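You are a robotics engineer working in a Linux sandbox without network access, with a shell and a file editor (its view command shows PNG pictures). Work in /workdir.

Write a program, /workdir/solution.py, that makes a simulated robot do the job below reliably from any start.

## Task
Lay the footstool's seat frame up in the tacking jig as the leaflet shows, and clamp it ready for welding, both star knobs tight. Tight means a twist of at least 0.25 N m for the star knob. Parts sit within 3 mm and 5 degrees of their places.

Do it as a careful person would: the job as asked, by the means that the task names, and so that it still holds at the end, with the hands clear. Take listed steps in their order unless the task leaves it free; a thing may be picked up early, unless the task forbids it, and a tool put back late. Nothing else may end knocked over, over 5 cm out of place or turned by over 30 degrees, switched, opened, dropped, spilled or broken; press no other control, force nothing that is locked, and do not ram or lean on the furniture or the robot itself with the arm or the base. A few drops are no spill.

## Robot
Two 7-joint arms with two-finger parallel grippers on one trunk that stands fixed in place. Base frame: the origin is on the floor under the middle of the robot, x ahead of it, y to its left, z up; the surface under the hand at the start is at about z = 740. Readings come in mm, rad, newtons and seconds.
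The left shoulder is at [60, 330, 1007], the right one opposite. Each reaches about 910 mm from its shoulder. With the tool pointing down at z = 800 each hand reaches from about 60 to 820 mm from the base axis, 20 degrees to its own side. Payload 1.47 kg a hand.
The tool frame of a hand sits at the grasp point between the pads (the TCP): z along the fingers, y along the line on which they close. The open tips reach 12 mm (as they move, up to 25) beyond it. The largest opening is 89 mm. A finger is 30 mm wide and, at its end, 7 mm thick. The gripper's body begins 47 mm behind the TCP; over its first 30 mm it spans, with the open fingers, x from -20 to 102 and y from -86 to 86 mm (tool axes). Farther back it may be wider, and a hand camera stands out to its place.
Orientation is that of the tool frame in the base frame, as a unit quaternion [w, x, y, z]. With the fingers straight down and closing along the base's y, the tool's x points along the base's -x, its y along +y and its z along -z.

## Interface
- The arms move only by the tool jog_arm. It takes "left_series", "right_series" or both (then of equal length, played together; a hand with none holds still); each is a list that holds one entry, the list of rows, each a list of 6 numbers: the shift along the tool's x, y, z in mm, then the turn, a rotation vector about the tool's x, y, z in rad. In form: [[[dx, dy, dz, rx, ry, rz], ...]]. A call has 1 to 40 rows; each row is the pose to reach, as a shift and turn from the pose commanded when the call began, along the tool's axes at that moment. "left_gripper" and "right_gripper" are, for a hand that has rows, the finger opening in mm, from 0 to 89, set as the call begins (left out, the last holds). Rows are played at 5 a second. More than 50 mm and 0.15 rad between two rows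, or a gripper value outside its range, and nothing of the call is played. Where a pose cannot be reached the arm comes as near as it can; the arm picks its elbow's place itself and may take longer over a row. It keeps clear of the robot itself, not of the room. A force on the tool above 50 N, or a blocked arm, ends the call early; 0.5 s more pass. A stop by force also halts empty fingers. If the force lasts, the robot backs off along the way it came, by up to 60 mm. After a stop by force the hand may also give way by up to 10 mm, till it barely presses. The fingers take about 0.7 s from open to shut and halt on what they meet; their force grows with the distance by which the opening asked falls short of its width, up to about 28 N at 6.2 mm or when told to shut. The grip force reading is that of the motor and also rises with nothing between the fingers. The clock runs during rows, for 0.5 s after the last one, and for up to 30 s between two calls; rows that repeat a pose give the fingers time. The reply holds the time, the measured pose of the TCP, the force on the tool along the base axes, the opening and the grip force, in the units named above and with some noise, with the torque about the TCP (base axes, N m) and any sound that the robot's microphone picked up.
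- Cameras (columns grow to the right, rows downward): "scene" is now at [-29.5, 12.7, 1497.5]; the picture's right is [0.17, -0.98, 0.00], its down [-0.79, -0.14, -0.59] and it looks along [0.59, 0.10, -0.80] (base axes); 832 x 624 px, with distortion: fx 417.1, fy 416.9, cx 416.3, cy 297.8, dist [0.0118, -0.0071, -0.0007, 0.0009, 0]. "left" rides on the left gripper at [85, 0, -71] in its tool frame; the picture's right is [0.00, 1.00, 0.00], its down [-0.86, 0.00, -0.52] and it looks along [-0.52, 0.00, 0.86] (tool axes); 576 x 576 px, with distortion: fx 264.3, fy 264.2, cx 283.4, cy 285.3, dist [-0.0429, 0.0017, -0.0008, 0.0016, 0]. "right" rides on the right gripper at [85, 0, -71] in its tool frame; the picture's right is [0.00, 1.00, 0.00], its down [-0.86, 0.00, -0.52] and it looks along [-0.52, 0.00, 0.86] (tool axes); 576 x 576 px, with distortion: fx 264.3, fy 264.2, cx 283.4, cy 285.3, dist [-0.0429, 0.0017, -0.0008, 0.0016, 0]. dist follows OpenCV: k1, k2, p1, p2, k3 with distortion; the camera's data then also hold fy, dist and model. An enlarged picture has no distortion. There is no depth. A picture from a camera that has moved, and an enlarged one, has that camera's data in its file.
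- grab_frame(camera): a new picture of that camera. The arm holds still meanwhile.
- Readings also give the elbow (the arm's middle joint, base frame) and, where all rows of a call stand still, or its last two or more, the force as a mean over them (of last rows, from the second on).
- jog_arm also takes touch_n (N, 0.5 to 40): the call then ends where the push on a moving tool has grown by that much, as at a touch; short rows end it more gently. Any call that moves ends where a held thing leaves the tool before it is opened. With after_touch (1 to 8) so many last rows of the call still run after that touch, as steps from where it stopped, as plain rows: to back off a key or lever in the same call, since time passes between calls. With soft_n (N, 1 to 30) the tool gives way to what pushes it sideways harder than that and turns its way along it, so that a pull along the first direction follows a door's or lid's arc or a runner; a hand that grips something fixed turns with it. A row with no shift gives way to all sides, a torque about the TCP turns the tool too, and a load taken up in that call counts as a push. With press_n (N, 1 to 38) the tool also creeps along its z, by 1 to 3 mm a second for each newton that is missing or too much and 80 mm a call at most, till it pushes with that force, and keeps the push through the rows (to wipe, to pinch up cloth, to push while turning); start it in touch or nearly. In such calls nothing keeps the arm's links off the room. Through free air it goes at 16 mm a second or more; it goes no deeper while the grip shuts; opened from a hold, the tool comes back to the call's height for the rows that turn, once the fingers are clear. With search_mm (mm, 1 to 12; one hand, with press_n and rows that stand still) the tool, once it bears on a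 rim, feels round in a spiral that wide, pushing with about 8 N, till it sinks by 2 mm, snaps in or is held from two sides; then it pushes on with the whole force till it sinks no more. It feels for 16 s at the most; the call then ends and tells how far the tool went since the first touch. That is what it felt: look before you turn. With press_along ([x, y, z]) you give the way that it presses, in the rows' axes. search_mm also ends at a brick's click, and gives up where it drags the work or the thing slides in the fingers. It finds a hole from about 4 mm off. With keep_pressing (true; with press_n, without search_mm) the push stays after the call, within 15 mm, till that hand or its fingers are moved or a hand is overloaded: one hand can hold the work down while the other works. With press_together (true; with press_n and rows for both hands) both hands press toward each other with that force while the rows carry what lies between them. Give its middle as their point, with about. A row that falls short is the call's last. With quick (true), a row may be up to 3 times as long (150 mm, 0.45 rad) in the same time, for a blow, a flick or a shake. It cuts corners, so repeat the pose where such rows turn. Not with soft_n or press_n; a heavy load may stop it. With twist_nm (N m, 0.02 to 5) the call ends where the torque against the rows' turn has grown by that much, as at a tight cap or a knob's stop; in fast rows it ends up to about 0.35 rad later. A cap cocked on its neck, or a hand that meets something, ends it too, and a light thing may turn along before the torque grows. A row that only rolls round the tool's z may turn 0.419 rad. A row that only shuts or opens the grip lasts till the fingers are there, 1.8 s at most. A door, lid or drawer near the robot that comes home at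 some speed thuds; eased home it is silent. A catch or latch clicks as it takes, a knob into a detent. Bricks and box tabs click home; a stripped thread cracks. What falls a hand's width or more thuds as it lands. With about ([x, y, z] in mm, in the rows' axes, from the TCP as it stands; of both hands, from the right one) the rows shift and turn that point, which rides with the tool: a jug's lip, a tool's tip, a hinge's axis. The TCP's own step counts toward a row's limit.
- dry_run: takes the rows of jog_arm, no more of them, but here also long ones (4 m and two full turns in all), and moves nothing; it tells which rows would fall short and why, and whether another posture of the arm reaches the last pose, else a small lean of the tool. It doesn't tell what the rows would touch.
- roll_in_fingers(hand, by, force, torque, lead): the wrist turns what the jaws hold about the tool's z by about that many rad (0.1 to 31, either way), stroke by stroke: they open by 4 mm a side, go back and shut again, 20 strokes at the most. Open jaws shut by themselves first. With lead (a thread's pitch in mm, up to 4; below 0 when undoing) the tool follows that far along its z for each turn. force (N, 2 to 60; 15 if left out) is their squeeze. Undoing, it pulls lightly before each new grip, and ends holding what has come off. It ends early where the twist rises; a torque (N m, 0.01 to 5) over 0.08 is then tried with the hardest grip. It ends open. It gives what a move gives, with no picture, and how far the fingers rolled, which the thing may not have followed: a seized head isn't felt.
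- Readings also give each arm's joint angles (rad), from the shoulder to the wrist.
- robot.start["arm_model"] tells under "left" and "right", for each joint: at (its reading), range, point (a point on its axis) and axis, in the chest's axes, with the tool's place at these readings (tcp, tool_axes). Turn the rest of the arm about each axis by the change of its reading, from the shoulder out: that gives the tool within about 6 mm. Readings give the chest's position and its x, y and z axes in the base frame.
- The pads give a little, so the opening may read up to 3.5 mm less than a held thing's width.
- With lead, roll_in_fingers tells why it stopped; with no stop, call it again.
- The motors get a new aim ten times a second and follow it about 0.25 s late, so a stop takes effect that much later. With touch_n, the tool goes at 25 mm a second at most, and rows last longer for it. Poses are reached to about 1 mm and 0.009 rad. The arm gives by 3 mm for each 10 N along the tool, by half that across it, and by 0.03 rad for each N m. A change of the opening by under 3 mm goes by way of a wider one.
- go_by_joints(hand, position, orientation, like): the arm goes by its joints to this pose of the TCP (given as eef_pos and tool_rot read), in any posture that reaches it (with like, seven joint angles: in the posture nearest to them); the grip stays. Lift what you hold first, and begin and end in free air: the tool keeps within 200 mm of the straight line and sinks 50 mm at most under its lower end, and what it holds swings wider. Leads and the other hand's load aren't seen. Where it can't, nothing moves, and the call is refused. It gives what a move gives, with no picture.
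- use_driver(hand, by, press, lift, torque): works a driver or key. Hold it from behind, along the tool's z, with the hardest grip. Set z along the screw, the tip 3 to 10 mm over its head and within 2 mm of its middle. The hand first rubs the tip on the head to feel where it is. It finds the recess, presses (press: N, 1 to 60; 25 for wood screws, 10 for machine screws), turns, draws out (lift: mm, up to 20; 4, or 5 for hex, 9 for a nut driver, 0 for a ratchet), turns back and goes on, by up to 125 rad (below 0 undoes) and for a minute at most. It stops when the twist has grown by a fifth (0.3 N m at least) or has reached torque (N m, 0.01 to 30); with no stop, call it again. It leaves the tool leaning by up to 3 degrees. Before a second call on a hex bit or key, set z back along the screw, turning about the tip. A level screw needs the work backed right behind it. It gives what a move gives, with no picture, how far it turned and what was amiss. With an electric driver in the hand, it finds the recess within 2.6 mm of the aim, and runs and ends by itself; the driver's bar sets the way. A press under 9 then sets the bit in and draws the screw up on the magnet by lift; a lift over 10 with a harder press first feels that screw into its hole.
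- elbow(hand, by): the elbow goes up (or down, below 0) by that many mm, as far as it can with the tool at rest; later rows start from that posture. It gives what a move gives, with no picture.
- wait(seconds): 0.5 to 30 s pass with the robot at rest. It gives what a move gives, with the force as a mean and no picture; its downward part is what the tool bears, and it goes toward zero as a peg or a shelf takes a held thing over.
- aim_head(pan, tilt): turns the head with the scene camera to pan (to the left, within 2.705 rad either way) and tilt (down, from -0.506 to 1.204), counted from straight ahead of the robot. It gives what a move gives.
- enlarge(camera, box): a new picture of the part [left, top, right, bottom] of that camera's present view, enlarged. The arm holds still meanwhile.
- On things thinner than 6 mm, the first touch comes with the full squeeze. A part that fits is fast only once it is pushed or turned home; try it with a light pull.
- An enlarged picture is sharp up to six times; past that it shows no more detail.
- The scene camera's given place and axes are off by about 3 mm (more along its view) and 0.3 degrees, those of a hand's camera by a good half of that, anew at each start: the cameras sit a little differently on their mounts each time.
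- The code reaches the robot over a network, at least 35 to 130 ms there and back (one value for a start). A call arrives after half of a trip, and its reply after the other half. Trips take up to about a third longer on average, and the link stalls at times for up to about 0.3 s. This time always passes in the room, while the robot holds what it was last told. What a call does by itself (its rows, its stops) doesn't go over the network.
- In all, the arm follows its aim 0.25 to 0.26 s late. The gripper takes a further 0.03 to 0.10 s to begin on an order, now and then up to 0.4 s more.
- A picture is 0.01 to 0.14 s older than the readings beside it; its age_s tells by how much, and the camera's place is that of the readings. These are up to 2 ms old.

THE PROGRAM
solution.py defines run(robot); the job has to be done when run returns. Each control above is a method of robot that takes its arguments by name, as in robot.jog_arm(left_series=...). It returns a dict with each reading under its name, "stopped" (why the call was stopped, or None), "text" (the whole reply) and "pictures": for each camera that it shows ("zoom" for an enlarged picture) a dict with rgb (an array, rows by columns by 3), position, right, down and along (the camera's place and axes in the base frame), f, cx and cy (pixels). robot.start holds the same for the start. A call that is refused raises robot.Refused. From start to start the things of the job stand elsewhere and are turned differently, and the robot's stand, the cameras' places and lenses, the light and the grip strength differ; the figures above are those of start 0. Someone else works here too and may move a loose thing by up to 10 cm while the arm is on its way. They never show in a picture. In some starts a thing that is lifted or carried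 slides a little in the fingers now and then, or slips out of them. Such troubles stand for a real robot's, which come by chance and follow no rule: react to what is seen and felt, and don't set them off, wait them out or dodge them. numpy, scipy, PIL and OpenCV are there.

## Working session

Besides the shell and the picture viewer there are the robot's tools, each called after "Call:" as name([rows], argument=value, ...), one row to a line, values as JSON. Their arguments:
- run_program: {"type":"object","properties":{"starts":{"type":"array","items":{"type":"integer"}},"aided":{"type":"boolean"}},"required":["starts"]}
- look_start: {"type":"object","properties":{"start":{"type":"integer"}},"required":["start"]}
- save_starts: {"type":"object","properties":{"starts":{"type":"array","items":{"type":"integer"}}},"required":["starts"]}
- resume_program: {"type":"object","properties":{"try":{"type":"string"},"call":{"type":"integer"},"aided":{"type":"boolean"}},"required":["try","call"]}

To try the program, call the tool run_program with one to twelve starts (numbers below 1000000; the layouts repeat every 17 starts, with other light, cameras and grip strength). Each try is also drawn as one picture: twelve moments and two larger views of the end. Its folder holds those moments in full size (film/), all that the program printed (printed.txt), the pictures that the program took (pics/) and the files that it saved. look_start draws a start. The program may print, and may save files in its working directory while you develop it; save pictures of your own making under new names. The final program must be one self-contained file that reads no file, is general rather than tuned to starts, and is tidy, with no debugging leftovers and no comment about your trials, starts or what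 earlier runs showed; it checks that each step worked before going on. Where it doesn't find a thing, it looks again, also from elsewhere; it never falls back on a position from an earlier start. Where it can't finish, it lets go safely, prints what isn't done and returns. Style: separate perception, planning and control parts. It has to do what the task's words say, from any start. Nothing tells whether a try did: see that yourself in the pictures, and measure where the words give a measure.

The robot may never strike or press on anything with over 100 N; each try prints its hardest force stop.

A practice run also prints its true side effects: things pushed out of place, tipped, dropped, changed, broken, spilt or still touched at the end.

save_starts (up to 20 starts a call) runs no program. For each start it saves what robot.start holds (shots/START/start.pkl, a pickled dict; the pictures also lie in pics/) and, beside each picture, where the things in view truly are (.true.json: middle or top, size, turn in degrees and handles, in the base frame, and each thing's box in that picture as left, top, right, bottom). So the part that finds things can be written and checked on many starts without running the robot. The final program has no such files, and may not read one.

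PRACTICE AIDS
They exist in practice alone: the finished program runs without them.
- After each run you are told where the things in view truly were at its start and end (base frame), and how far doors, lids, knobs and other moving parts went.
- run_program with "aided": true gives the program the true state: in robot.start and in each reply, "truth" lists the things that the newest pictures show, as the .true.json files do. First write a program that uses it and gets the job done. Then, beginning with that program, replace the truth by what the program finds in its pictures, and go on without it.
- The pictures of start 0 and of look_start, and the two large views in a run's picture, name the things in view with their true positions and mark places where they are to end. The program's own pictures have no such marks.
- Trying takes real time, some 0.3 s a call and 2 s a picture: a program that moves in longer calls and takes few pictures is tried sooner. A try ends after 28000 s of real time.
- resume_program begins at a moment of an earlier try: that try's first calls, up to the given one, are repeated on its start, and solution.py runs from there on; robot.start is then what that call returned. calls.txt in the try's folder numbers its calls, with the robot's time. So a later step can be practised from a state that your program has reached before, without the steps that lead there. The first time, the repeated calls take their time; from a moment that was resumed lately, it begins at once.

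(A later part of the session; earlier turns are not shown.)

```bash
cd /workdir && cat dev/src/50_plan.py
```

```text
# =============================================================================
# Planning: grasps, places and routes
# =============================================================================

HOVER = 60.0            # the hand comes down and goes up again this far, straight
RELEASE_GAP = 2.2       # how far each finger opens from a part that has been placed
MAX_LEAN = np.radians(72)
DETOUR_COST = 7.0       # above this cost of a move, a stopover with a new grasp is considered
HOPELESS_COST = 40.0
CRUISE_LEVELS = PLATE_Z + np.array([45.0, 70.0, 110.0, 170.0])     # of the lowest thing carried
FINGER_MARGINS = ((1, 1.0, np.inf), (3, 1.0, 0.5), (7, 1.0, 0.3))    # (aside, below, cost if nearer)
HAND_MARGINS = ((10, 3.0, np.inf), (22, 10.0, 0.6))
CRUISE_MARGINS = ((3, 8.0, np.inf), (10, 20.0, 1.0), (22, 20.0, 0.3))


@dataclass
class Picks:
    """The grasps with which an arm can take a part."""
    tools: np.ndarray
    openings: np.ndarray    # of the jaws on the way there
    costs: np.ndarray
    width: float            # of the part between the jaws


@dataclass
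class Move:
    """One arm takes a part and sets it down again."""
    side: str
    part: Part
    pick: np.ndarray        # the tool's pose at the grasp
    opening: float
    width: float
    held: np.ndarray        # the part's pose in the tool's frame
    target: np.ndarray      # the part's pose as it is let go
    cost: float
    place: int = None       # the place in the jig, if that is where it goes

    @property
    def release(self):
        """The tool's pose as the part is let go."""
        return self.target @ inverse(self.held)


@dataclass
class Slide:
    """One arm presses its shut fingers on a rod and drags it to where it can be gripped."""
    side: str
    part: Part
    path: np.ndarray        # the tool's poses as it drags
    cost: float

    @property
    def pick(self):
        return self.path[0]

    @property
    def target(self):
        return self.path[-1] @ inverse(self.path[0]) @ self.part.pose


@functools.cache
def hand_points(*openings):
    """Points on the fingers at some openings, and sparser ones on the rest of the hand."""
    fingers = [finger_solids(opening) for opening in openings]
    return (skin([solid for solids in fingers for solid in solids[:2] + solids[4:6]], 4.5),
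            skin(HAND_SOLIDS + fingers[0][2:4] + fingers[0][6:], 14.0))


def nearness(terrain, points, margins):
    """The cost of how near sets of points come to the terrain."""
    cost = np.zeros(len(points))
    for aside, below, penalty in margins:
        live = np.isfinite(cost)
        cost[live] += np.where((points[live, :, 2] - terrain.at(points[live], aside)).min(1) < below,
                               penalty, 0)
    return cost


def crowding(side, tools, openings, terrain):
    """The cost of how near fingers, hand and forearm come to things; infinite if they would touch."""
    fingers, hand = hand_points(*openings)
    _, wrists, forearms = solve_arm(side, tools)
    arm = wrists[:, None] - forearms[:, None] * np.array([0, 70, 140, 210])[:, None]
    cost = nearness(terrain, arm, ((60, 65.0, np.inf), (60, 90.0, 0.6)))
    for points, margins in ((hand, HAND_MARGINS), (fingers, FINGER_MARGINS)):
        live = np.flatnonzero(np.isfinite(cost))
        for batch in np.array_split(live, len(live) // 100 + 1):
            cost[batch] += nearness(terrain, carry(tools[batch], points), margins)
    return cost


def best_of(steps):
    return min(filter(None, steps), key=lambda step: step.cost, default=None)


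def cheapest(costs, surcharge):
    """The index and size of the least cost plus surcharge; surcharges are slow, so they are put off."""
    order = np.argsort(costs)[:np.isfinite(costs).sum()]
    best = (None, np.inf)
    for start in range(0, len(order), 60):
        batch = order[start:start + 60]
        if costs[batch[0]] >= best[1]:
            break
        totals = costs[batch] + surcharge(batch)
        if totals.min() < best[1]:
            best = (batch[totals.argmin()], totals.min())
    return best


@functools.cache
def side_grasps(kind, attitude):
    """Ways to hold a part by its sides: tool poses in its resting frame, and their costs."""
    solid = carry(ATTITUDES[attitude], kind.pieces[0][0])
    low, high = solid.min(0), solid.max(0)
    tip = tip_reach(kind.width)
    pad = np.array([(x, 0, tip - z) for x in np.arange(-15.5, 16) for z in np.arange(0.5, 38)])
    standing = not kind.is_rod and attitude != LYING
    lever = 75 if kind in (SHORT_TUBE, THIN_TUBE) else 45       # light rods may be held farther off centre
    found = []
    for tilt in np.radians(np.arange(-70, 71, 5 if attitude == LYING else 10)):
        tool = DOWNWARD @ turn(tilt * Y)
        points = carry(tool, pad)
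        if standing:
            anchor = carry(tool, (0, 0, tip - 10))
            shifts = [(high[2] - depth) * Z - anchor for depth in (-2, 2, 6, 10, 14)]
        elif kind.is_rod:
            shifts = [(low[2] + rise - points[:, 2].min()) * Z for rise in (2.2, 5, 8.5, 12.2)]
        else:
            shifts = [(-depth - points[:, 2].min()) * Z for depth in (4.8, 7.5, 10, 14)
                      if depth < -low[2] - 2]
        for move in shifts:
            x, _, z = (points + move).T
            band = np.abs(x) < 1 if standing else z < high[2] if kind.is_rod else np.abs(z) < 1
            band &= (z < high[2] - 1) & (z > low[2]) & (pad[:, 2] < tip - 2)
            if not band.any():
                continue
            reach = [0] if standing else [0, 0.2, 0.4, 0.6, 0.75] if kind.is_rod else [0, 0.3, 0.6]
            for offset in np.unique(np.outer(reach, (-1, 1))) * (high[0] - low[0]) / 2:
                along = 0 if standing else (low[0] + high[0]) / 2 + offset - x[band].mean()
                size = np.sum(band & (x + along > low[0]) & (x + along < high[0]))
                cost = ((140 if kind.is_rod else 20) / max(size, 1)) ** 2 + (offset / lever) ** 2
                body = carry(shift(move + along * X) @ tool, hand_points(kind.width)[1])
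                in_the_way = kind.is_rod and (np.abs(body) < high + (10, 4, 4)).all(1).any()
                if size >= (65 if kind.is_rod else 16) and not in_the_way:
                    found.append((shift(move + along * X) @ tool, cost))
    tools, costs = map(np.array, zip(*found))
    if not standing:
        return np.vstack([tools, tools @ turn(np.pi * Z)]), np.tile(costs, 2)
    return (np.vstack([tools, turn(np.pi * Z) @ tools]), np.tile(costs, 2)) if kind is KNOB else (tools, costs)


@functools.cache
def end_grasps(kind):
    """Ways to hold a lying part by its ends, for when there is no room at its sides."""
    radius = kind.width / 2
    asides, yaws, tilts = np.array(list(itertools.product(
        np.array([0, -1, 1]) * (PAD_HALF_WIDTH - 0.6 * radius), (-np.pi / 2, np.pi / 2), (0, -0.2, 0.2)))).T
    heights = max(2.2 - radius, -9) + PAD_HALF_WIDTH * np.abs(np.sin(tilts))
    return (shift(np.c_[0 * asides, asides, heights]) @ spin(Z, yaws) @ DOWNWARD @ spin(Y, tilts)
            @ shift(-tip_reach(2 * kind.half[2]) * Z)), 2 + np.abs(asides) / 20 + 10 * np.abs(tilts)


def seatings(kind, goal):
    """The poses in which a part may be let go so that it ends at a goal, and their costs."""
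    count = kind.repeats if kind.is_rod or Part(kind, goal).attitude == LYING else 24
    poses = goal @ spin(Z, np.arange(count) * 2 * np.pi / count)
    if kind.reversible and not kind.is_rod:
        poses = np.vstack([poses, poses @ turn(np.pi * Y)])
    if kind is not LONG_TUBE:
        return poses, np.zeros(len(poses))
    # A long tube may be set down on one edge, from which it drops flat: that reaches farther.
    rolls = np.radians([0, -3, 3, -6, 6, -9, 9, -12, 12])
    edges = shift(np.c_[0 * rolls, -np.sign(rolls) * 9, np.full(len(rolls), -10)])
    rolled = poses[:, None] @ edges @ spin(X, rolls) @ inverse(edges)
    return rolled.reshape(-1, 4, 4), np.tile((rolls / 0.09) ** 2, count)


def slidings(part):
    """How a rod moves under a fingertip, and where that presses: it shifts, or swings about one end."""
    shares = np.linspace(0, 1, 6)
    for offset in np.vstack([circle(distance, count=8) for distance in (18, 45, 80)]):
        yield shift(np.outer(shares, offset)), part.middle
    for sign, angle in itertools.product((-1, 1), np.radians([-12, 12, -22, 22, -35, 35])):
        end = sign * part.kind.half[0] * part.pose[:3, 0]
        yield (shift(part.middle + end) @ spin(Z, shares * angle) @ shift(-part.middle - end),
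               part.middle - 0.65 * end)


def plan_route(side, start, end, opening, cargo, terrain):
    """Stations for a way from one tool pose to another: up, across and down; or None.

    cargo holds points on what is carried, in the tool's frame.
    """
    body = np.vstack([hand_points(opening)[0][::5], hand_points(opening)[1][::3], cargo])

    def ways_out(tool, level):
        lift = max(0.0, level - carry(tool, body)[:, 2].min()) * Z
        inward = unit((SHOULDERS[side] - tool[:3, 3]) * (1, 1, 0))
        ways = [[shift(lift) @ tool]]
        hub = shift((*(SHOULDERS[side] - 420 * inward)[:2], level + 130)) @ DOWNWARD
        outward = heading(-inward)
        hub = hub @ turn(-(outward + np.clip(wrap(lean_and_yaw(side, tool)[1] - outward), -2, 2)) * Z)
        for aside in [shift(lift + pull * inward) @ tool for pull in (80, 160, -80)]:
            ways += [[ways[0][0], aside], [aside], [ways[0][0], aside, hub]]
        ways.append([ways[0][0], hub])
        return [(way, cost) for way in ways if np.isfinite(cost := leg_cost(tool, *way, lift=True))]

    def leg_cost(*stations, lift=False):
        path = np.vstack([glide(side, a, b, 20.0) for a, b in zip(stations, stations[1:])])
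        cost = 0.05 + 0.02 * strain(side, path)
        across = np.linalg.norm((path - stations[0])[:, :2, 3], axis=1) > 1 if lift else cost > 0
        if np.isfinite(cost).all() and across.any():
            cost[across] += 0.3 * crowding(side, path[across], (opening,), terrain) \
                + 0.3 * nearness(terrain, carry(path[across], body), CRUISE_MARGINS)
        return cost.sum() + 0.2 * len(stations)

    best = (np.inf, None)
    for level in CRUISE_LEVELS:
        pairs = itertools.product(ways_out(start, level), ways_out(end, level))
        for (out, out_cost), (back, back_cost) in sorted(pairs, key=lambda pair: pair[0][1] + pair[1][1]):
            least = out_cost + back_cost + 0.0025 * np.linalg.norm((out[-1] - back[-1])[:3, 3]) + 0.4
            if least < best[0] and (cost := out_cost + back_cost + leg_cost(out[-1], back[-1])) < best[0]:
                best = (cost, out + back[::-1] + [end])
    return best[1]


class Planner:
    """Chooses the next step toward having all parts of one kind in their places."""

    def __init__(self, jig, ground, parts, failures=()):
        self.jig, self.ground, self.parts = jig, ground, parts
        self.failures = failures        # tool poses with which a step went wrong
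        self._terrains, self._picks = {}, {}

    def around(self, part):
        """The terrain with all parts but one."""
        if part not in self._terrains:
            self._terrains[part] = self.ground.with_parts(
                [other for other in self.parts if other is not part])
        return self._terrains[part]

    def suppose(self, part, pose):
        """The part as it would be at another pose."""
        moved = Part(part.kind, pose)
        self._terrains[moved] = self.around(part)
        return moved

    def effort(self, side, tools):
        """The cost of holding the tool at some poses, and above them."""
        flat = tools.reshape(-1, 4, 4)
        lean = angle_between(flat[:, :3, 2], -Z)
        cost = np.where(lean < MAX_LEAN, 1.2 * lean ** 2, np.inf)
        for lift in (0, HOVER):
            live = np.isfinite(cost)
            cost[live] += strain(side, shift(lift * Z) @ flat[live])
        for failure in self.failures:
            cost += 1.5 * (np.abs(flat - failure) < (0.25, 0.25, 0.25, 15)).all((1, 2))
        return cost.reshape(tools.shape[:-2])

    # ---- single steps

    def picks(self, side, part, endwise=False):
        if (side, part, endwise) not in self._picks:
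            self._picks[side, part, endwise] = self.plan_picks(side, part, endwise)
        return self._picks[side, part, endwise]

    def plan_picks(self, side, part, endwise):
        """Each grasp that an arm can reach, from the direction that suits it best."""
        kind = part.kind
        tools, costs = end_grasps(kind) if endwise else side_grasps(kind, part.attitude)
        width = 2 * kind.half[2] if endwise else kind.width
        count = 1 if kind.is_rod or part.attitude == LYING else kind.repeats
        tools = part.resting_frame @ spin(Z, np.arange(count) * 2 * np.pi / count) @ tools[:, None]
        costs = costs[:, None] + self.effort(side, tools)
        choices, live = np.round(width + np.array([10, 5])), np.isfinite(costs)
        totals = np.full((2, *costs.shape), np.inf)
        for total, opening, extra in zip(totals, choices, (0.0, 0.6)):
            total[live] = costs[live] + extra + crowding(side, tools[live], (opening, width), self.around(part))
        yaw = totals.min(0).argmin(1)
        rows = np.flatnonzero(np.isfinite(totals.min((0, 2))))
        totals = totals[:, rows, yaw[rows]]
        return Picks(tools[rows, yaw[rows]], choices[totals.argmin(0)], totals.min(0), width)

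    def move(self, part, goal, place=None, endwise=False):
        """The best move of a part to a goal by either arm; or None."""
        return best_of(self.plan_move(side, part, self.picks(side, part, endwise), goal, place)
                       for side in SIDES)

    def plan_move(self, side, part, picks, goal, place):
        if not len(picks.tools):
            return None
        held = inverse(picks.tools) @ part.pose
        targets, target_costs = seatings(part.kind, goal)
        releases = targets @ inverse(held)[:, None]
        costs = picks.costs[:, None] + target_costs + self.effort(side, releases)
        if part.kind is KNOB and place is not None:
            costs[angle_between(releases[..., :3, 2], -Z) > 0.03] = np.inf
        openings = (picks.width + 2 * RELEASE_GAP, picks.width)
        index, cost = cheapest(costs.ravel(), lambda batch: crowding(
            side, releases.reshape(-1, 4, 4)[batch], openings, self.around(part)))
        if index is None:
            return None
        row, column = divmod(index, len(targets))
        return Move(side, part, picks.tools[row], float(picks.openings[row]), picks.width,
                    held[row], targets[column], cost, place)

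    def plan_slide(self, side, part, motions, spot):
        """How an arm can best drag a rod through some motions with its fingertips over a spot; or None."""
        tilts = np.radians(np.arange(-70, 71, 14))
        edges = np.outer(np.sign(tilts) * PAD_HALF_WIDTH, -X) + tip_reach(0.0) * Z
        tools = shift(spot + part.kind.half[2] * Z) @ spin(Z, np.arange(12) * np.pi / 6)[:, None] \
            @ DOWNWARD @ spin(Y, tilts) @ shift(-edges)
        paths = motions @ tools.reshape(-1, 1, 4, 4)
        costs = self.effort(side, paths[:, [0, -1]]).mean(1)
        index, cost = cheapest(costs, lambda batch: crowding(
            side, paths[batch][:, [0, 3, -1]].reshape(-1, 4, 4), (0.0,), self.around(part)
        ).reshape(len(batch), -1).max(1))
        return None if index is None else Slide(side, part, paths[index], cost / 2 + 1)

    # ---- ways round

    def clear_spots(self, part, attitudes, count):
        """Poses on the board with room all round, in some attitudes."""
        kind, terrain = part.kind, self.around(part)
        depth = -carry(attitudes[0], kind.corners)[:, 2].min()
        spots = carry(self.jig, Grid((-170, -380), (100, 380), 20.0).points(0.0)).reshape(-1, 3)
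        spots[:, 2] = BOARD_Z + depth
        poses = (shift(spots)[:, None] @ attitudes).reshape(-1, 4, 4)
        points = carry(poses, skin([kind.corners], 8.0))
        clear = (terrain.at(points, 10).max(1) < BOARD_Z + 2) & (terrain.at(points).min(1) > BOARD_Z - 2)
        poses, tightness = poses[clear], (terrain.at(points[clear], 22) > BOARD_Z + 2).mean(1)
        remoteness = np.linalg.norm(poses[:, :3, 3] - self.jig[:3, 3], axis=1) / 2000
        chosen = []
        for pose in poses[np.argsort(tightness + remoteness)]:
            if len(chosen) < count and all(np.abs((pose - other)[:3] * (70, 0, 70, 0.5)).max() > 45
                                           for other in chosen):
                chosen.append(pose)
        return chosen

    def stopovers(self, part, free):
        """Moves that set a part down for a new grasp; a pin stands only in a hole."""
        kind, moves = part.kind, []
        if kind is PIN:
            moves += [self.move(part, self.jig @ kind.places[place], place) for place in free]
        elif part.attitude != INVERTED:
            attitudes = spin(Z, np.arange(0, np.pi, np.pi / 4) if kind.is_rod else np.zeros(1))
            moves += [self.move(part, pose) for pose in self.clear_spots(part, attitudes, 16)]
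        if part.attitude != UPRIGHT:
            attitudes = spin(Z, np.pi + np.array([0, -0.8, 0.8, -1.6, 1.6])) @ ATTITUDES[LYING]
            moves += [self.move(part, pose) or part.attitude == LYING and self.move(part, pose, endwise=True)
                      for pose in self.clear_spots(part, attitudes, 25)]
        if part.attitude == INVERTED:
            moves += [self.move(part, pose) for pose in self.clear_spots(part, ATTITUDES[INVERTED][None], 6)]
        return sorted(filter(None, moves), key=lambda move: move.cost)

    def slides(self, part):
        """Ways to drag a level rod over clear ground."""
        terrain, floor = self.around(part), part.middle[2] - part.kind.half[2]
        points = carry(part.pose, skin([part.kind.corners], 8.0))
        found = []
        for motions, spot in slidings(part):
            swept = carry(motions[1:], points)
            footing = terrain.at(carry(motions[-1] @ part.pose, circle(13) * (3, 1, 1))).min()
            if (terrain.at(swept).max() < floor + 2 and terrain.at(swept[-1], 3).max() < floor + 2
                    and footing > floor - 2):
                found.append(best_of(self.plan_slide(side, part, motions, spot) for side in SIDES))
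        return list(filter(None, found))

    def onward_cost(self, part, place):
        """What it would still cost to bring a part to its place; a guess, if that takes several moves."""
        if part.kind is KNOB and part.attitude == LYING:
            if move := self.move(part, shift((*part.middle[:2], BOARD_Z + KNOB.half[2]))):
                return move.cost + 3
        elif part.attitude != INVERTED and (move := self.move(part, self.jig @ part.kind.places[place], place)):
            return move.cost
        wrists = carry(part.resting_frame, [(-200, 0, 150), (200, 0, 150)])      # of a hand that leans far
        remoteness = min(np.linalg.norm(wrists - shoulder, axis=1).min() for shoulder in SHOULDERS.values())
        return DETOUR_COST + 3 + min(self.picks(side, part).costs.min(initial=HOPELESS_COST + remoteness / 4)
                                     for side in SIDES)

    def by_stopover(self, part, place, free):
        best = None
        for move in self.stopovers(part, [other for other in free if other != place]):
            if best is None or move.cost < best.cost - 1:
                cost = move.cost + self.onward_cost(self.suppose(part, move.target), place)
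                best = best_of([best, replace(move, cost=cost)])
        return best

    def by_slides(self, part, place):
        """The first of up to four slides after which a rod can be gripped; or None."""
        best, beam = None, [(None, part, 0.0)]
        for _ in range(4):
            ways = []
            for first, start, spent in beam:
                for slide in self.slides(start):
                    moved = self.suppose(part, slide.target)
                    total = spent + slide.cost + self.onward_cost(moved, place)
                    ways.append((replace(first or slide, cost=total), moved, spent + slide.cost))
            beam = sorted(ways, key=lambda way: way[0].cost)[:3]
            best = best_of([best, *(way[0] for way in beam)])
            if best and best.cost < DETOUR_COST + 1:
                break
        return best

    def detour(self, part, place, free):
        """The first step of a way that takes a part to a place in several; or None."""
        best = self.by_stopover(part, place, free)
        if part.kind.is_rod and abs(part.pose[2, 0]) < 0.02 and not (best and best.cost < DETOUR_COST):
            best = best_of([best, self.by_slides(part, place)])
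        return best if best and best.cost < HOPELESS_COST else None

    def next_move(self, kind):
        """The next step for a loose part of some kind; or None."""
        loose = [part for part in self.parts if part.kind is kind and part.place is None]
        taken = [part.place for part in self.parts if part.kind is kind]
        free = [place for place in range(len(kind.places)) if place not in taken]
        if not loose:
            return None
        moves = [[self.move(part, self.jig @ kind.places[place], place) for place in free] for part in loose]
        costs = np.array([[min(move.cost, DETOUR_COST) if move else DETOUR_COST + 1 for move in row]
                          for row in moves])
        pairs = sorted(zip(*linear_sum_assignment(costs ** 2)), key=lambda pair: costs[pair])
        hard = [pair for pair in pairs if costs[pair] >= DETOUR_COST]
        # Pins stop over in holes, so the hard ones go while holes are free; else they go last.
        for row, column in hard + pairs[:len(pairs) - len(hard)] if kind is PIN else pairs:
            move = moves[row][column]
            if costs[row, column] >= DETOUR_COST:
                move = best_of([move, self.detour(loose[row], free[column], free)])
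            if move:
                return move
        return best_of(sum(moves, []))
```

```bash
cd /workdir && cat dev/src/60_control.py; cat dev/log.py
```

```text
# =============================================================================
# Control
# =============================================================================

class Trouble(Exception):
    """A step did not go as planned."""


class Arm:
    """One arm: keeps track of its commanded pose and plays paths given in the base frame."""

    def __init__(self, rig, side):
        self.rig, self.side = rig, side
        self.aim = self.pose

    def reading(self, name):
        return self.rig.readings[f"{self.side}_{name}"]

    @property
    def pose(self):
        w, x, y, z = self.reading("tool_rot")
        return shift(self.reading("eef_pos")) @ turn(Rotation.from_quat((x, y, z, w)).as_rotvec())

    @property
    def opening(self):
        return self.reading("gripper_width")

    def holds(self, width):
        return -4.5 < self.opening - width < 2.5

    def rows(self, path):
        steps = inverse(self.aim) @ np.asarray(path)
        return np.c_[steps[:, :3, 3], rotation_vector(steps)]

    def play(self, path, grip=None, **options):
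        """Go through tool poses; returns why the arm stopped early, or None."""
        path = list(path)
        while path:
            rows = self.rows(path[:40])
            too_far = np.flatnonzero(np.linalg.norm(rows[:, 3:], axis=1) > 2.8)
            count = too_far[0] if len(too_far) else len(rows)
            order = {f"{self.side}_series": [rows[:count].tolist()], **options}
            if grip is not None:
                order[f"{self.side}_gripper"] = float(grip)
            reply = self.rig.call("jog_arm", **order)
            if reply["stopped"] or any("out of reach" in key for key in reply):
                self.aim = self.pose
                return reply["stopped"] or "out of reach"
            self.aim, path = path[count - 1], path[count:]
        return None

    def travel(self, *stations, grip=None, step=45.0):
        """Move through free air by way of stations, with a short rest at each."""
        path, here = [], self.aim
        for station in stations:
            path += [*glide(self.side, here, station, step), station]
            here = station
        stopped = self.play(path, grip)
        if stopped:
            raise Trouble(f"the {self.side} arm was stopped: {stopped}")

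    def trim(self, tool):
        """Come to a nearby pose as exactly as the motors allow."""
        for _ in range(3):
            if (np.abs((self.pose - tool)[:3, 3]).max() < 0.6
                    and np.abs(rotation_vector(inverse(self.pose) @ tool)).max() < 0.007):
                break
            self.aim = self.pose
            self.travel(tool, step=15.0)
        self.aim = tool

    def feel(self, tool, force, gently=0.0):
        """Go straight to a pose, the last stretch slowly; returns whether a touch ended it sooner."""
        start = self.aim
        length = max(np.linalg.norm((tool - start)[:3, 3]), 1e-3)
        slow = min(gently, length)
        marks = np.r_[np.linspace(0, length - slow, int(np.ceil((length - slow) / 5)) + 1)[1:],
                      np.linspace(length - slow, length, int(np.ceil(slow / 1.5)) + 1)[1:], length]
        path = shift(np.outer(marks / length - 1, (tool - start)[:3, 3])) @ tool
        stopped = self.play(path, touch_n=force)
        if stopped and "as much as was asked" not in stopped:
            raise Trouble(f"the {self.side} arm was stopped: {stopped}")
        return bool(stopped)

        self.play([self.aim] * 2, opening)

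    def sink(self, height, force):
        """Go slowly straight down to a height, unless the push grows by some force first."""
        return self.feel(shift((height - self.aim[2, 3]) * Z) @ self.aim, force, np.inf)

    def press(self, path, force, **options):
        """Go through tool poses while pushing straight down."""
        stopped = self.play(path, press_n=force, press_along=(self.aim[:3, :3].T @ -Z).tolist(), **options)
        self.aim = self.pose
        return stopped

    def insert(self, seat, nudges=()):
        """Lower a held part till the tool is at its seat; returns whether it got there.

        Where the part catches, the hand tries some small shifts, then pushes, then feels round.
        """
        def height():
            return self.pose[2, 3] - seat[2, 3]

        self.sink(seat[2, 3] - 1.5, 4.0)
        for nudge in nudges:
            if height() > 12:
                self.trim(shift(nudge + (height() + 2) * Z) @ seat)
                self.sink(seat[2, 3] - 1.5, 4.0)
        searched = False
        for _ in range(2):
            if height() > 0.7:
                self.sink(seat[2, 3] - 1.5, 9.0)
            if height() > 2.0:
                self.press([self.aim] * 3, 10.0, search_mm=3.0)
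                searched = True
        if searched and height() <= 2.0:
            self.feel(shift((self.aim - seat)[2, 3] * Z) @ seat, 3.0, np.inf)
        return height() <= 2.0

    def screw(self, angle, torque):
        """Roll the knob between the jaws along its thread; returns how far, and whether the torque was met."""
        reply = self.rig.call("roll_in_fingers", hand=self.side, by=angle, force=25.0,
                              torque=torque, lead=THREAD_PITCH * np.sign(angle))
        self.aim = self.pose
        return abs(reply["fingers rolled"]), "torque asked for" in (reply["stopped"] or "")

    def take_posture(self, tool):
        """Go to a pose by the joints, into the posture with the elbow up."""
        x, y, z, w = Rotation.from_matrix(tool[:3, :3]).as_quat().tolist()
        self.rig.call("go_by_joints", hand=self.side, position=tool[:3, 3].tolist(),
                      orientation=[w, x, y, z], like=solve_arm(self.side, tool[None])[0][0].tolist())
        self.aim = tool if np.linalg.norm((self.pose - tool)[:3, 3]) < 2 else self.pose

    def solids(self):
        """Convex solids round the whole arm as it stands."""
        model = self.rig.robot.start["arm_model"][self.side]
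        pose, joints = shift(self.rig.readings["chest position"]), []
        for point, axis, angle, zero in zip(model["point"], model["axis"],
                                            self.reading("joint angles"), model["at"]):
            joints.append(carry(pose, point))
            pose = pose @ shift(point) @ turn(unit(np.array(axis)) * (angle - zero)) \
                @ shift(-np.array(point))
        ball = lathe((45, -66), (80, -25), (80, 25), (45, 66), count=10)
        links = [np.vstack([ball + a, ball + b]) for a, b in zip(joints, joints[1:6])]
        links.append(1.6 * ball + joints[1])
        return links + [carry(self.pose, solid) for solid in HAND_SOLIDS + finger_solids(self.opening)]


class Rig:
    """The robot: its latest readings, its two arms and its three cameras."""

    def __init__(self, robot):
        self.robot = robot
        self.readings = dict(robot.start)
        self.arms = {side: Arm(self, side) for side in SIDES}
        self.cameras = {name: Camera() for name in ("scene", *SIDES)}
        self.lenses = {name: View(picture, self.cameras[name])
                       for name, picture in robot.start["pictures"].items()}

    def call(self, control, **order):
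        try:
            reply = getattr(self.robot, control)(**order)
        except self.robot.Refused as refusal:
            raise Trouble(f"{control} was refused: {refusal}") from None
        self.readings.update(reply)
        return reply

    def aim_head(self, pan, tilt):
        self.call("aim_head", pan=pan, tilt=tilt)
        picture = self.call("grab_frame", camera="scene")["pictures"]["scene"]
        self.lenses["scene"] = View(picture, self.cameras["scene"])

    def look(self, name, points=None):
        """An enlarged view of some points from one camera; without points, a wide one."""
        lens = self.lenses[name]
        if name in self.arms:
            lens.given = self.arms[name].pose @ HAND_CAMERA
        lens.refresh()
        low, high = np.zeros(2), lens.size.astype(float)
        if points is not None:
            pixels = np.clip(lens.project(points), 0, lens.size)
            low, high = pixels.min(0), pixels.max(0)
        elif name in self.arms:
            low, high = lens.size * (0.08, 0), lens.size * (0.92, 0.84)
        size = lens.size * np.clip(((high - low) / lens.size).max(), 1 / 6, 1)
        corner = np.clip((low + high - size) / 2, 0, lens.size - size)
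        box = np.r_[corner, corner + size].round().astype(int).tolist()
        picture = self.call("enlarge", camera=name, box=box)["pictures"]["zoom"]
        blockers = []
        for side, arm in self.arms.items():
            solids = arm.solids()
            if side == name:
                solids = [carry(arm.pose, solid)
                          for solid in HAND_SOLIDS[:1] + finger_solids(arm.opening)]
            blockers += solids
        return View(picture, self.cameras[name], self.arms[name].pose if name in self.arms else None,
                    blockers)

    def look_at(self, name, part, margin=14.0):
        half = part.kind.half + margin
        return self.look(name, carry(part.pose, box_corners(-half, half)))


# ---- development logging (not part of the final program)
import pickle, time as _time, os as _os
_T0=_time.time(); _N=[0]; _LOG=open('log.txt','w'); _RIG=[None]
def _p(*a):
    print(f"[{_N[0]} {_RIG[0].readings['time_s'] if _RIG[0] else 0:.0f}]",*a,file=_LOG,flush=True)
def _r(a,n=1): return np.round(np.asarray(a,float),n).tolist()
_SEEN={'time_s','stopped','text','pictures','chest position','chest axes','head pan, tilt','fingers rolled','strokes'}
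_call=Rig.call
def call(self,control,**o):
    _RIG[0]=self; _N[0]+=1
    r=_call(self,control,**o)
    side=o.get('hand') or ('left' if 'left_series' in o else 'right')
    if control in('roll_in_fingers',) or 'search_mm' in o: _p('  ROLL' if 'hand' in o else '  SEARCH',r[side+'_eef_pos'],r.get('fingers rolled') or r.get(f'the {side} tool went since the first touch'),(r['stopped'] or '').split('hand): ')[-1][:70])
    elif r['stopped'] and 'as much as was asked' not in r['stopped'] or any('out of reach' in k for k in r): _p('  stop:',(r['stopped'] or [k for k in r if 'reach' in k][0]).replace('the force on the tool changed by as much as was asked','touch').replace('the commanded pose','cmd')[:150],_r(r[side+'_eef_pos']),'F',r[side+'_contact_force'],'w',r[side+'_gripper_width'])
    for k in r:
        if k not in _SEEN and not k.startswith(('left','right','the left','the right','stopped in row')) and 'cx and cy' not in k: _p('  key',k,str(r[k])[:150])
    return r
Rig.call=call
def _draw(part,views,tag):
    ims=[]
    for v in views[:6]:
        px=v.project(carry(part.pose,part.kind.corners)); sc=v.pixels_per_mm(part.middle)
        lo,hi=np.clip(px.min(0)-14*sc,0,v.size),np.clip(px.max(0)+14*sc,0,v.size); w=(hi-lo).max()
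        if w<5: continue
        o=(lo+hi)/2-w/2; k=400/w
        im=cv2.warpAffine(np.clip(v.colour*1.3,0,255).astype(np.uint8),np.array([[k,0,-k*o[0]],[0,k,-k*o[1]]]),(400,400),flags=cv2.INTER_CUBIC)
        e=find_edges(v,part,1.5)
        if e is not None:
            for p,q,s in zip((v.project(e.points)-o)*k,(v.project(e.points+e.planes*e.gaps[:,None])-o)*k,e.strength):
                cv2.circle(im,tuple(np.round(q).astype(int)),1,(int(255*(1-s)),int(255*s),0),-1)
                cv2.circle(im,tuple(np.round(p).astype(int)),0,(255,255,255),-1)
        cv2.putText(im,f'{_N[0]} {tag} {part.match:.2f}',(4,18),0,.55,(255,255,0),2); ims.append(im)
    if ims: cv2.imwrite(f'd{_N[0]:03d}_{tag}.jpg',np.hstack(ims)[...,::-1])
def _pk(v): return dict(name=[n for n,c in _RIG[0].cameras.items() if c is v.camera][0],rgb=cv2.imencode('.png',v.rgb)[1],f=v.focal,cx=v.centre[0]+.5,cy=v.centre[1]+.5,position=v.given[:3,3],right=v.given[:3,0],down=v.given[:3,1],along=v.given[:3,2],tool=v.tool,blockers=v.blockers)
def _dump(tag,views,**more):
    j=_JOB[0]
    pickle.dump(dict(views=[_pk(v) for v in views],cams={n:vars(c) for n,c in _RIG[0].cameras.items()},jig=j.jig,parts=[(p.kind.name,p.pose,p.place) for p in j.parts],**more),open(f'v{_N[0]:03d}_{tag}.pkl','wb'))
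_JOB=[None]; _QUIET=[False]
def _wrapfit(name,tag):
    f=globals()[name]
    def g(part,*a,**k):
        r=f(part,*a,**k); views=[x for x in a if isinstance(x,list)][0]
        if not _QUIET[0]:
            ax=a[0] if tag=='hand' else np.eye(4)
            _p(f'  {tag} m{r.match:.2f} d',_r((r.middle-part.middle)@ax[:3,:3]),'deg',_r(np.degrees(rotation_vector(r.pose@inverse(part.pose))@ax[:3,:3])))
            _draw(r,views,tag); _dump(tag,views,kind=part.kind.name,guess=part.pose,fit=r.pose,tool=ax)
        return r
    globals()[name]=g
for _n,_t in (('relocate','loose'),('locate_in_hand','hand'),('locate_in_jig','seat')): _wrapfit(_n,_t)
def _wrap(cls,name,before=None,after=None):
    f=getattr(cls,name)
    def g(self,*a,**k):
        if before: before(self,*a,**k)
        r=f(self,*a,**k)
        if after: after(self,r,*a,**k)
        return r
    setattr(cls,name,g)
_lean=lambda t:int(round(np.degrees(angle_between(t[:3,2],-Z))))
def _stock0(j,views): _JOB[0]=j; _QUIET[0]=True; _dump('stock',views); j._old=list(j.parts)
def _stock1(j,r,views):
    _QUIET[0]=False
    _p('STOCK',len(j.parts),'placed',sum(p.place is not None for p in j.parts),'jig',_r(j.jig[:3,3],2),'real',round(_time.time()-_T0))
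    for p in j.parts:
        if j._old and not any(o.kind is p.kind and np.linalg.norm(o.middle-p.middle)<2 and o.place==p.place for o in j._old): _p('   new',p.kind.name,_r(p.middle),'yaw',_r(np.degrees(heading(p.pose[:3,0])),0),'z axis',_r(p.pose[:3,2],2),'m',round(p.match,2),p.place)
_wrap(Job,'take_stock',_stock0,_stock1)
_wrap(Job,'carry_out',lambda j,m:_p('SLIDE',m.part.kind.name,_r(m.part.middle,0),'>',_r(m.target[:3,3],0),_r(np.degrees([heading(m.part.pose[:3,0]),heading(m.target[:3,0])]),0),m.side,_lean(m.path[0])) if isinstance(m,Slide) else _p('MOVE',m.part.kind.name,m.part.attitude,_r(m.part.middle,0),'>',m.place,m.side,f'c{m.cost:.1f} lean {_lean(m.pick)}/{_lean(m.target@inverse(m.held))} open {m.opening}'))
_wrap(Arm,'feel',None,lambda a,r,tool,force,gently=0:(gently or r) and _p('  feel',r,'err',_r((a.pose-tool)[:3,3]),f'{force:.0f}N'))
_wrap(Arm,'set_grip',None,lambda a,r,o:o==0 and _p('  grip',a.opening,a.reading('finger_force'),'F',a.reading('contact_force')))
_ti=Trouble.__init__
def _tinit(self,m): _ti(self,m); _p('TROUBLE',m[:100],[a.opening for a in _RIG[0].arms.values()])
Trouble.__init__=_tinit
MAX_SETBACKS=5
_run=run
def run(robot):
    _run(robot); import resource; _p('END real',round(_time.time()-_T0),'cpu',round(_time.process_time()),'rss',resource.getrusage(resource.RUSAGE_SELF).ru_maxrss//1024)
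```

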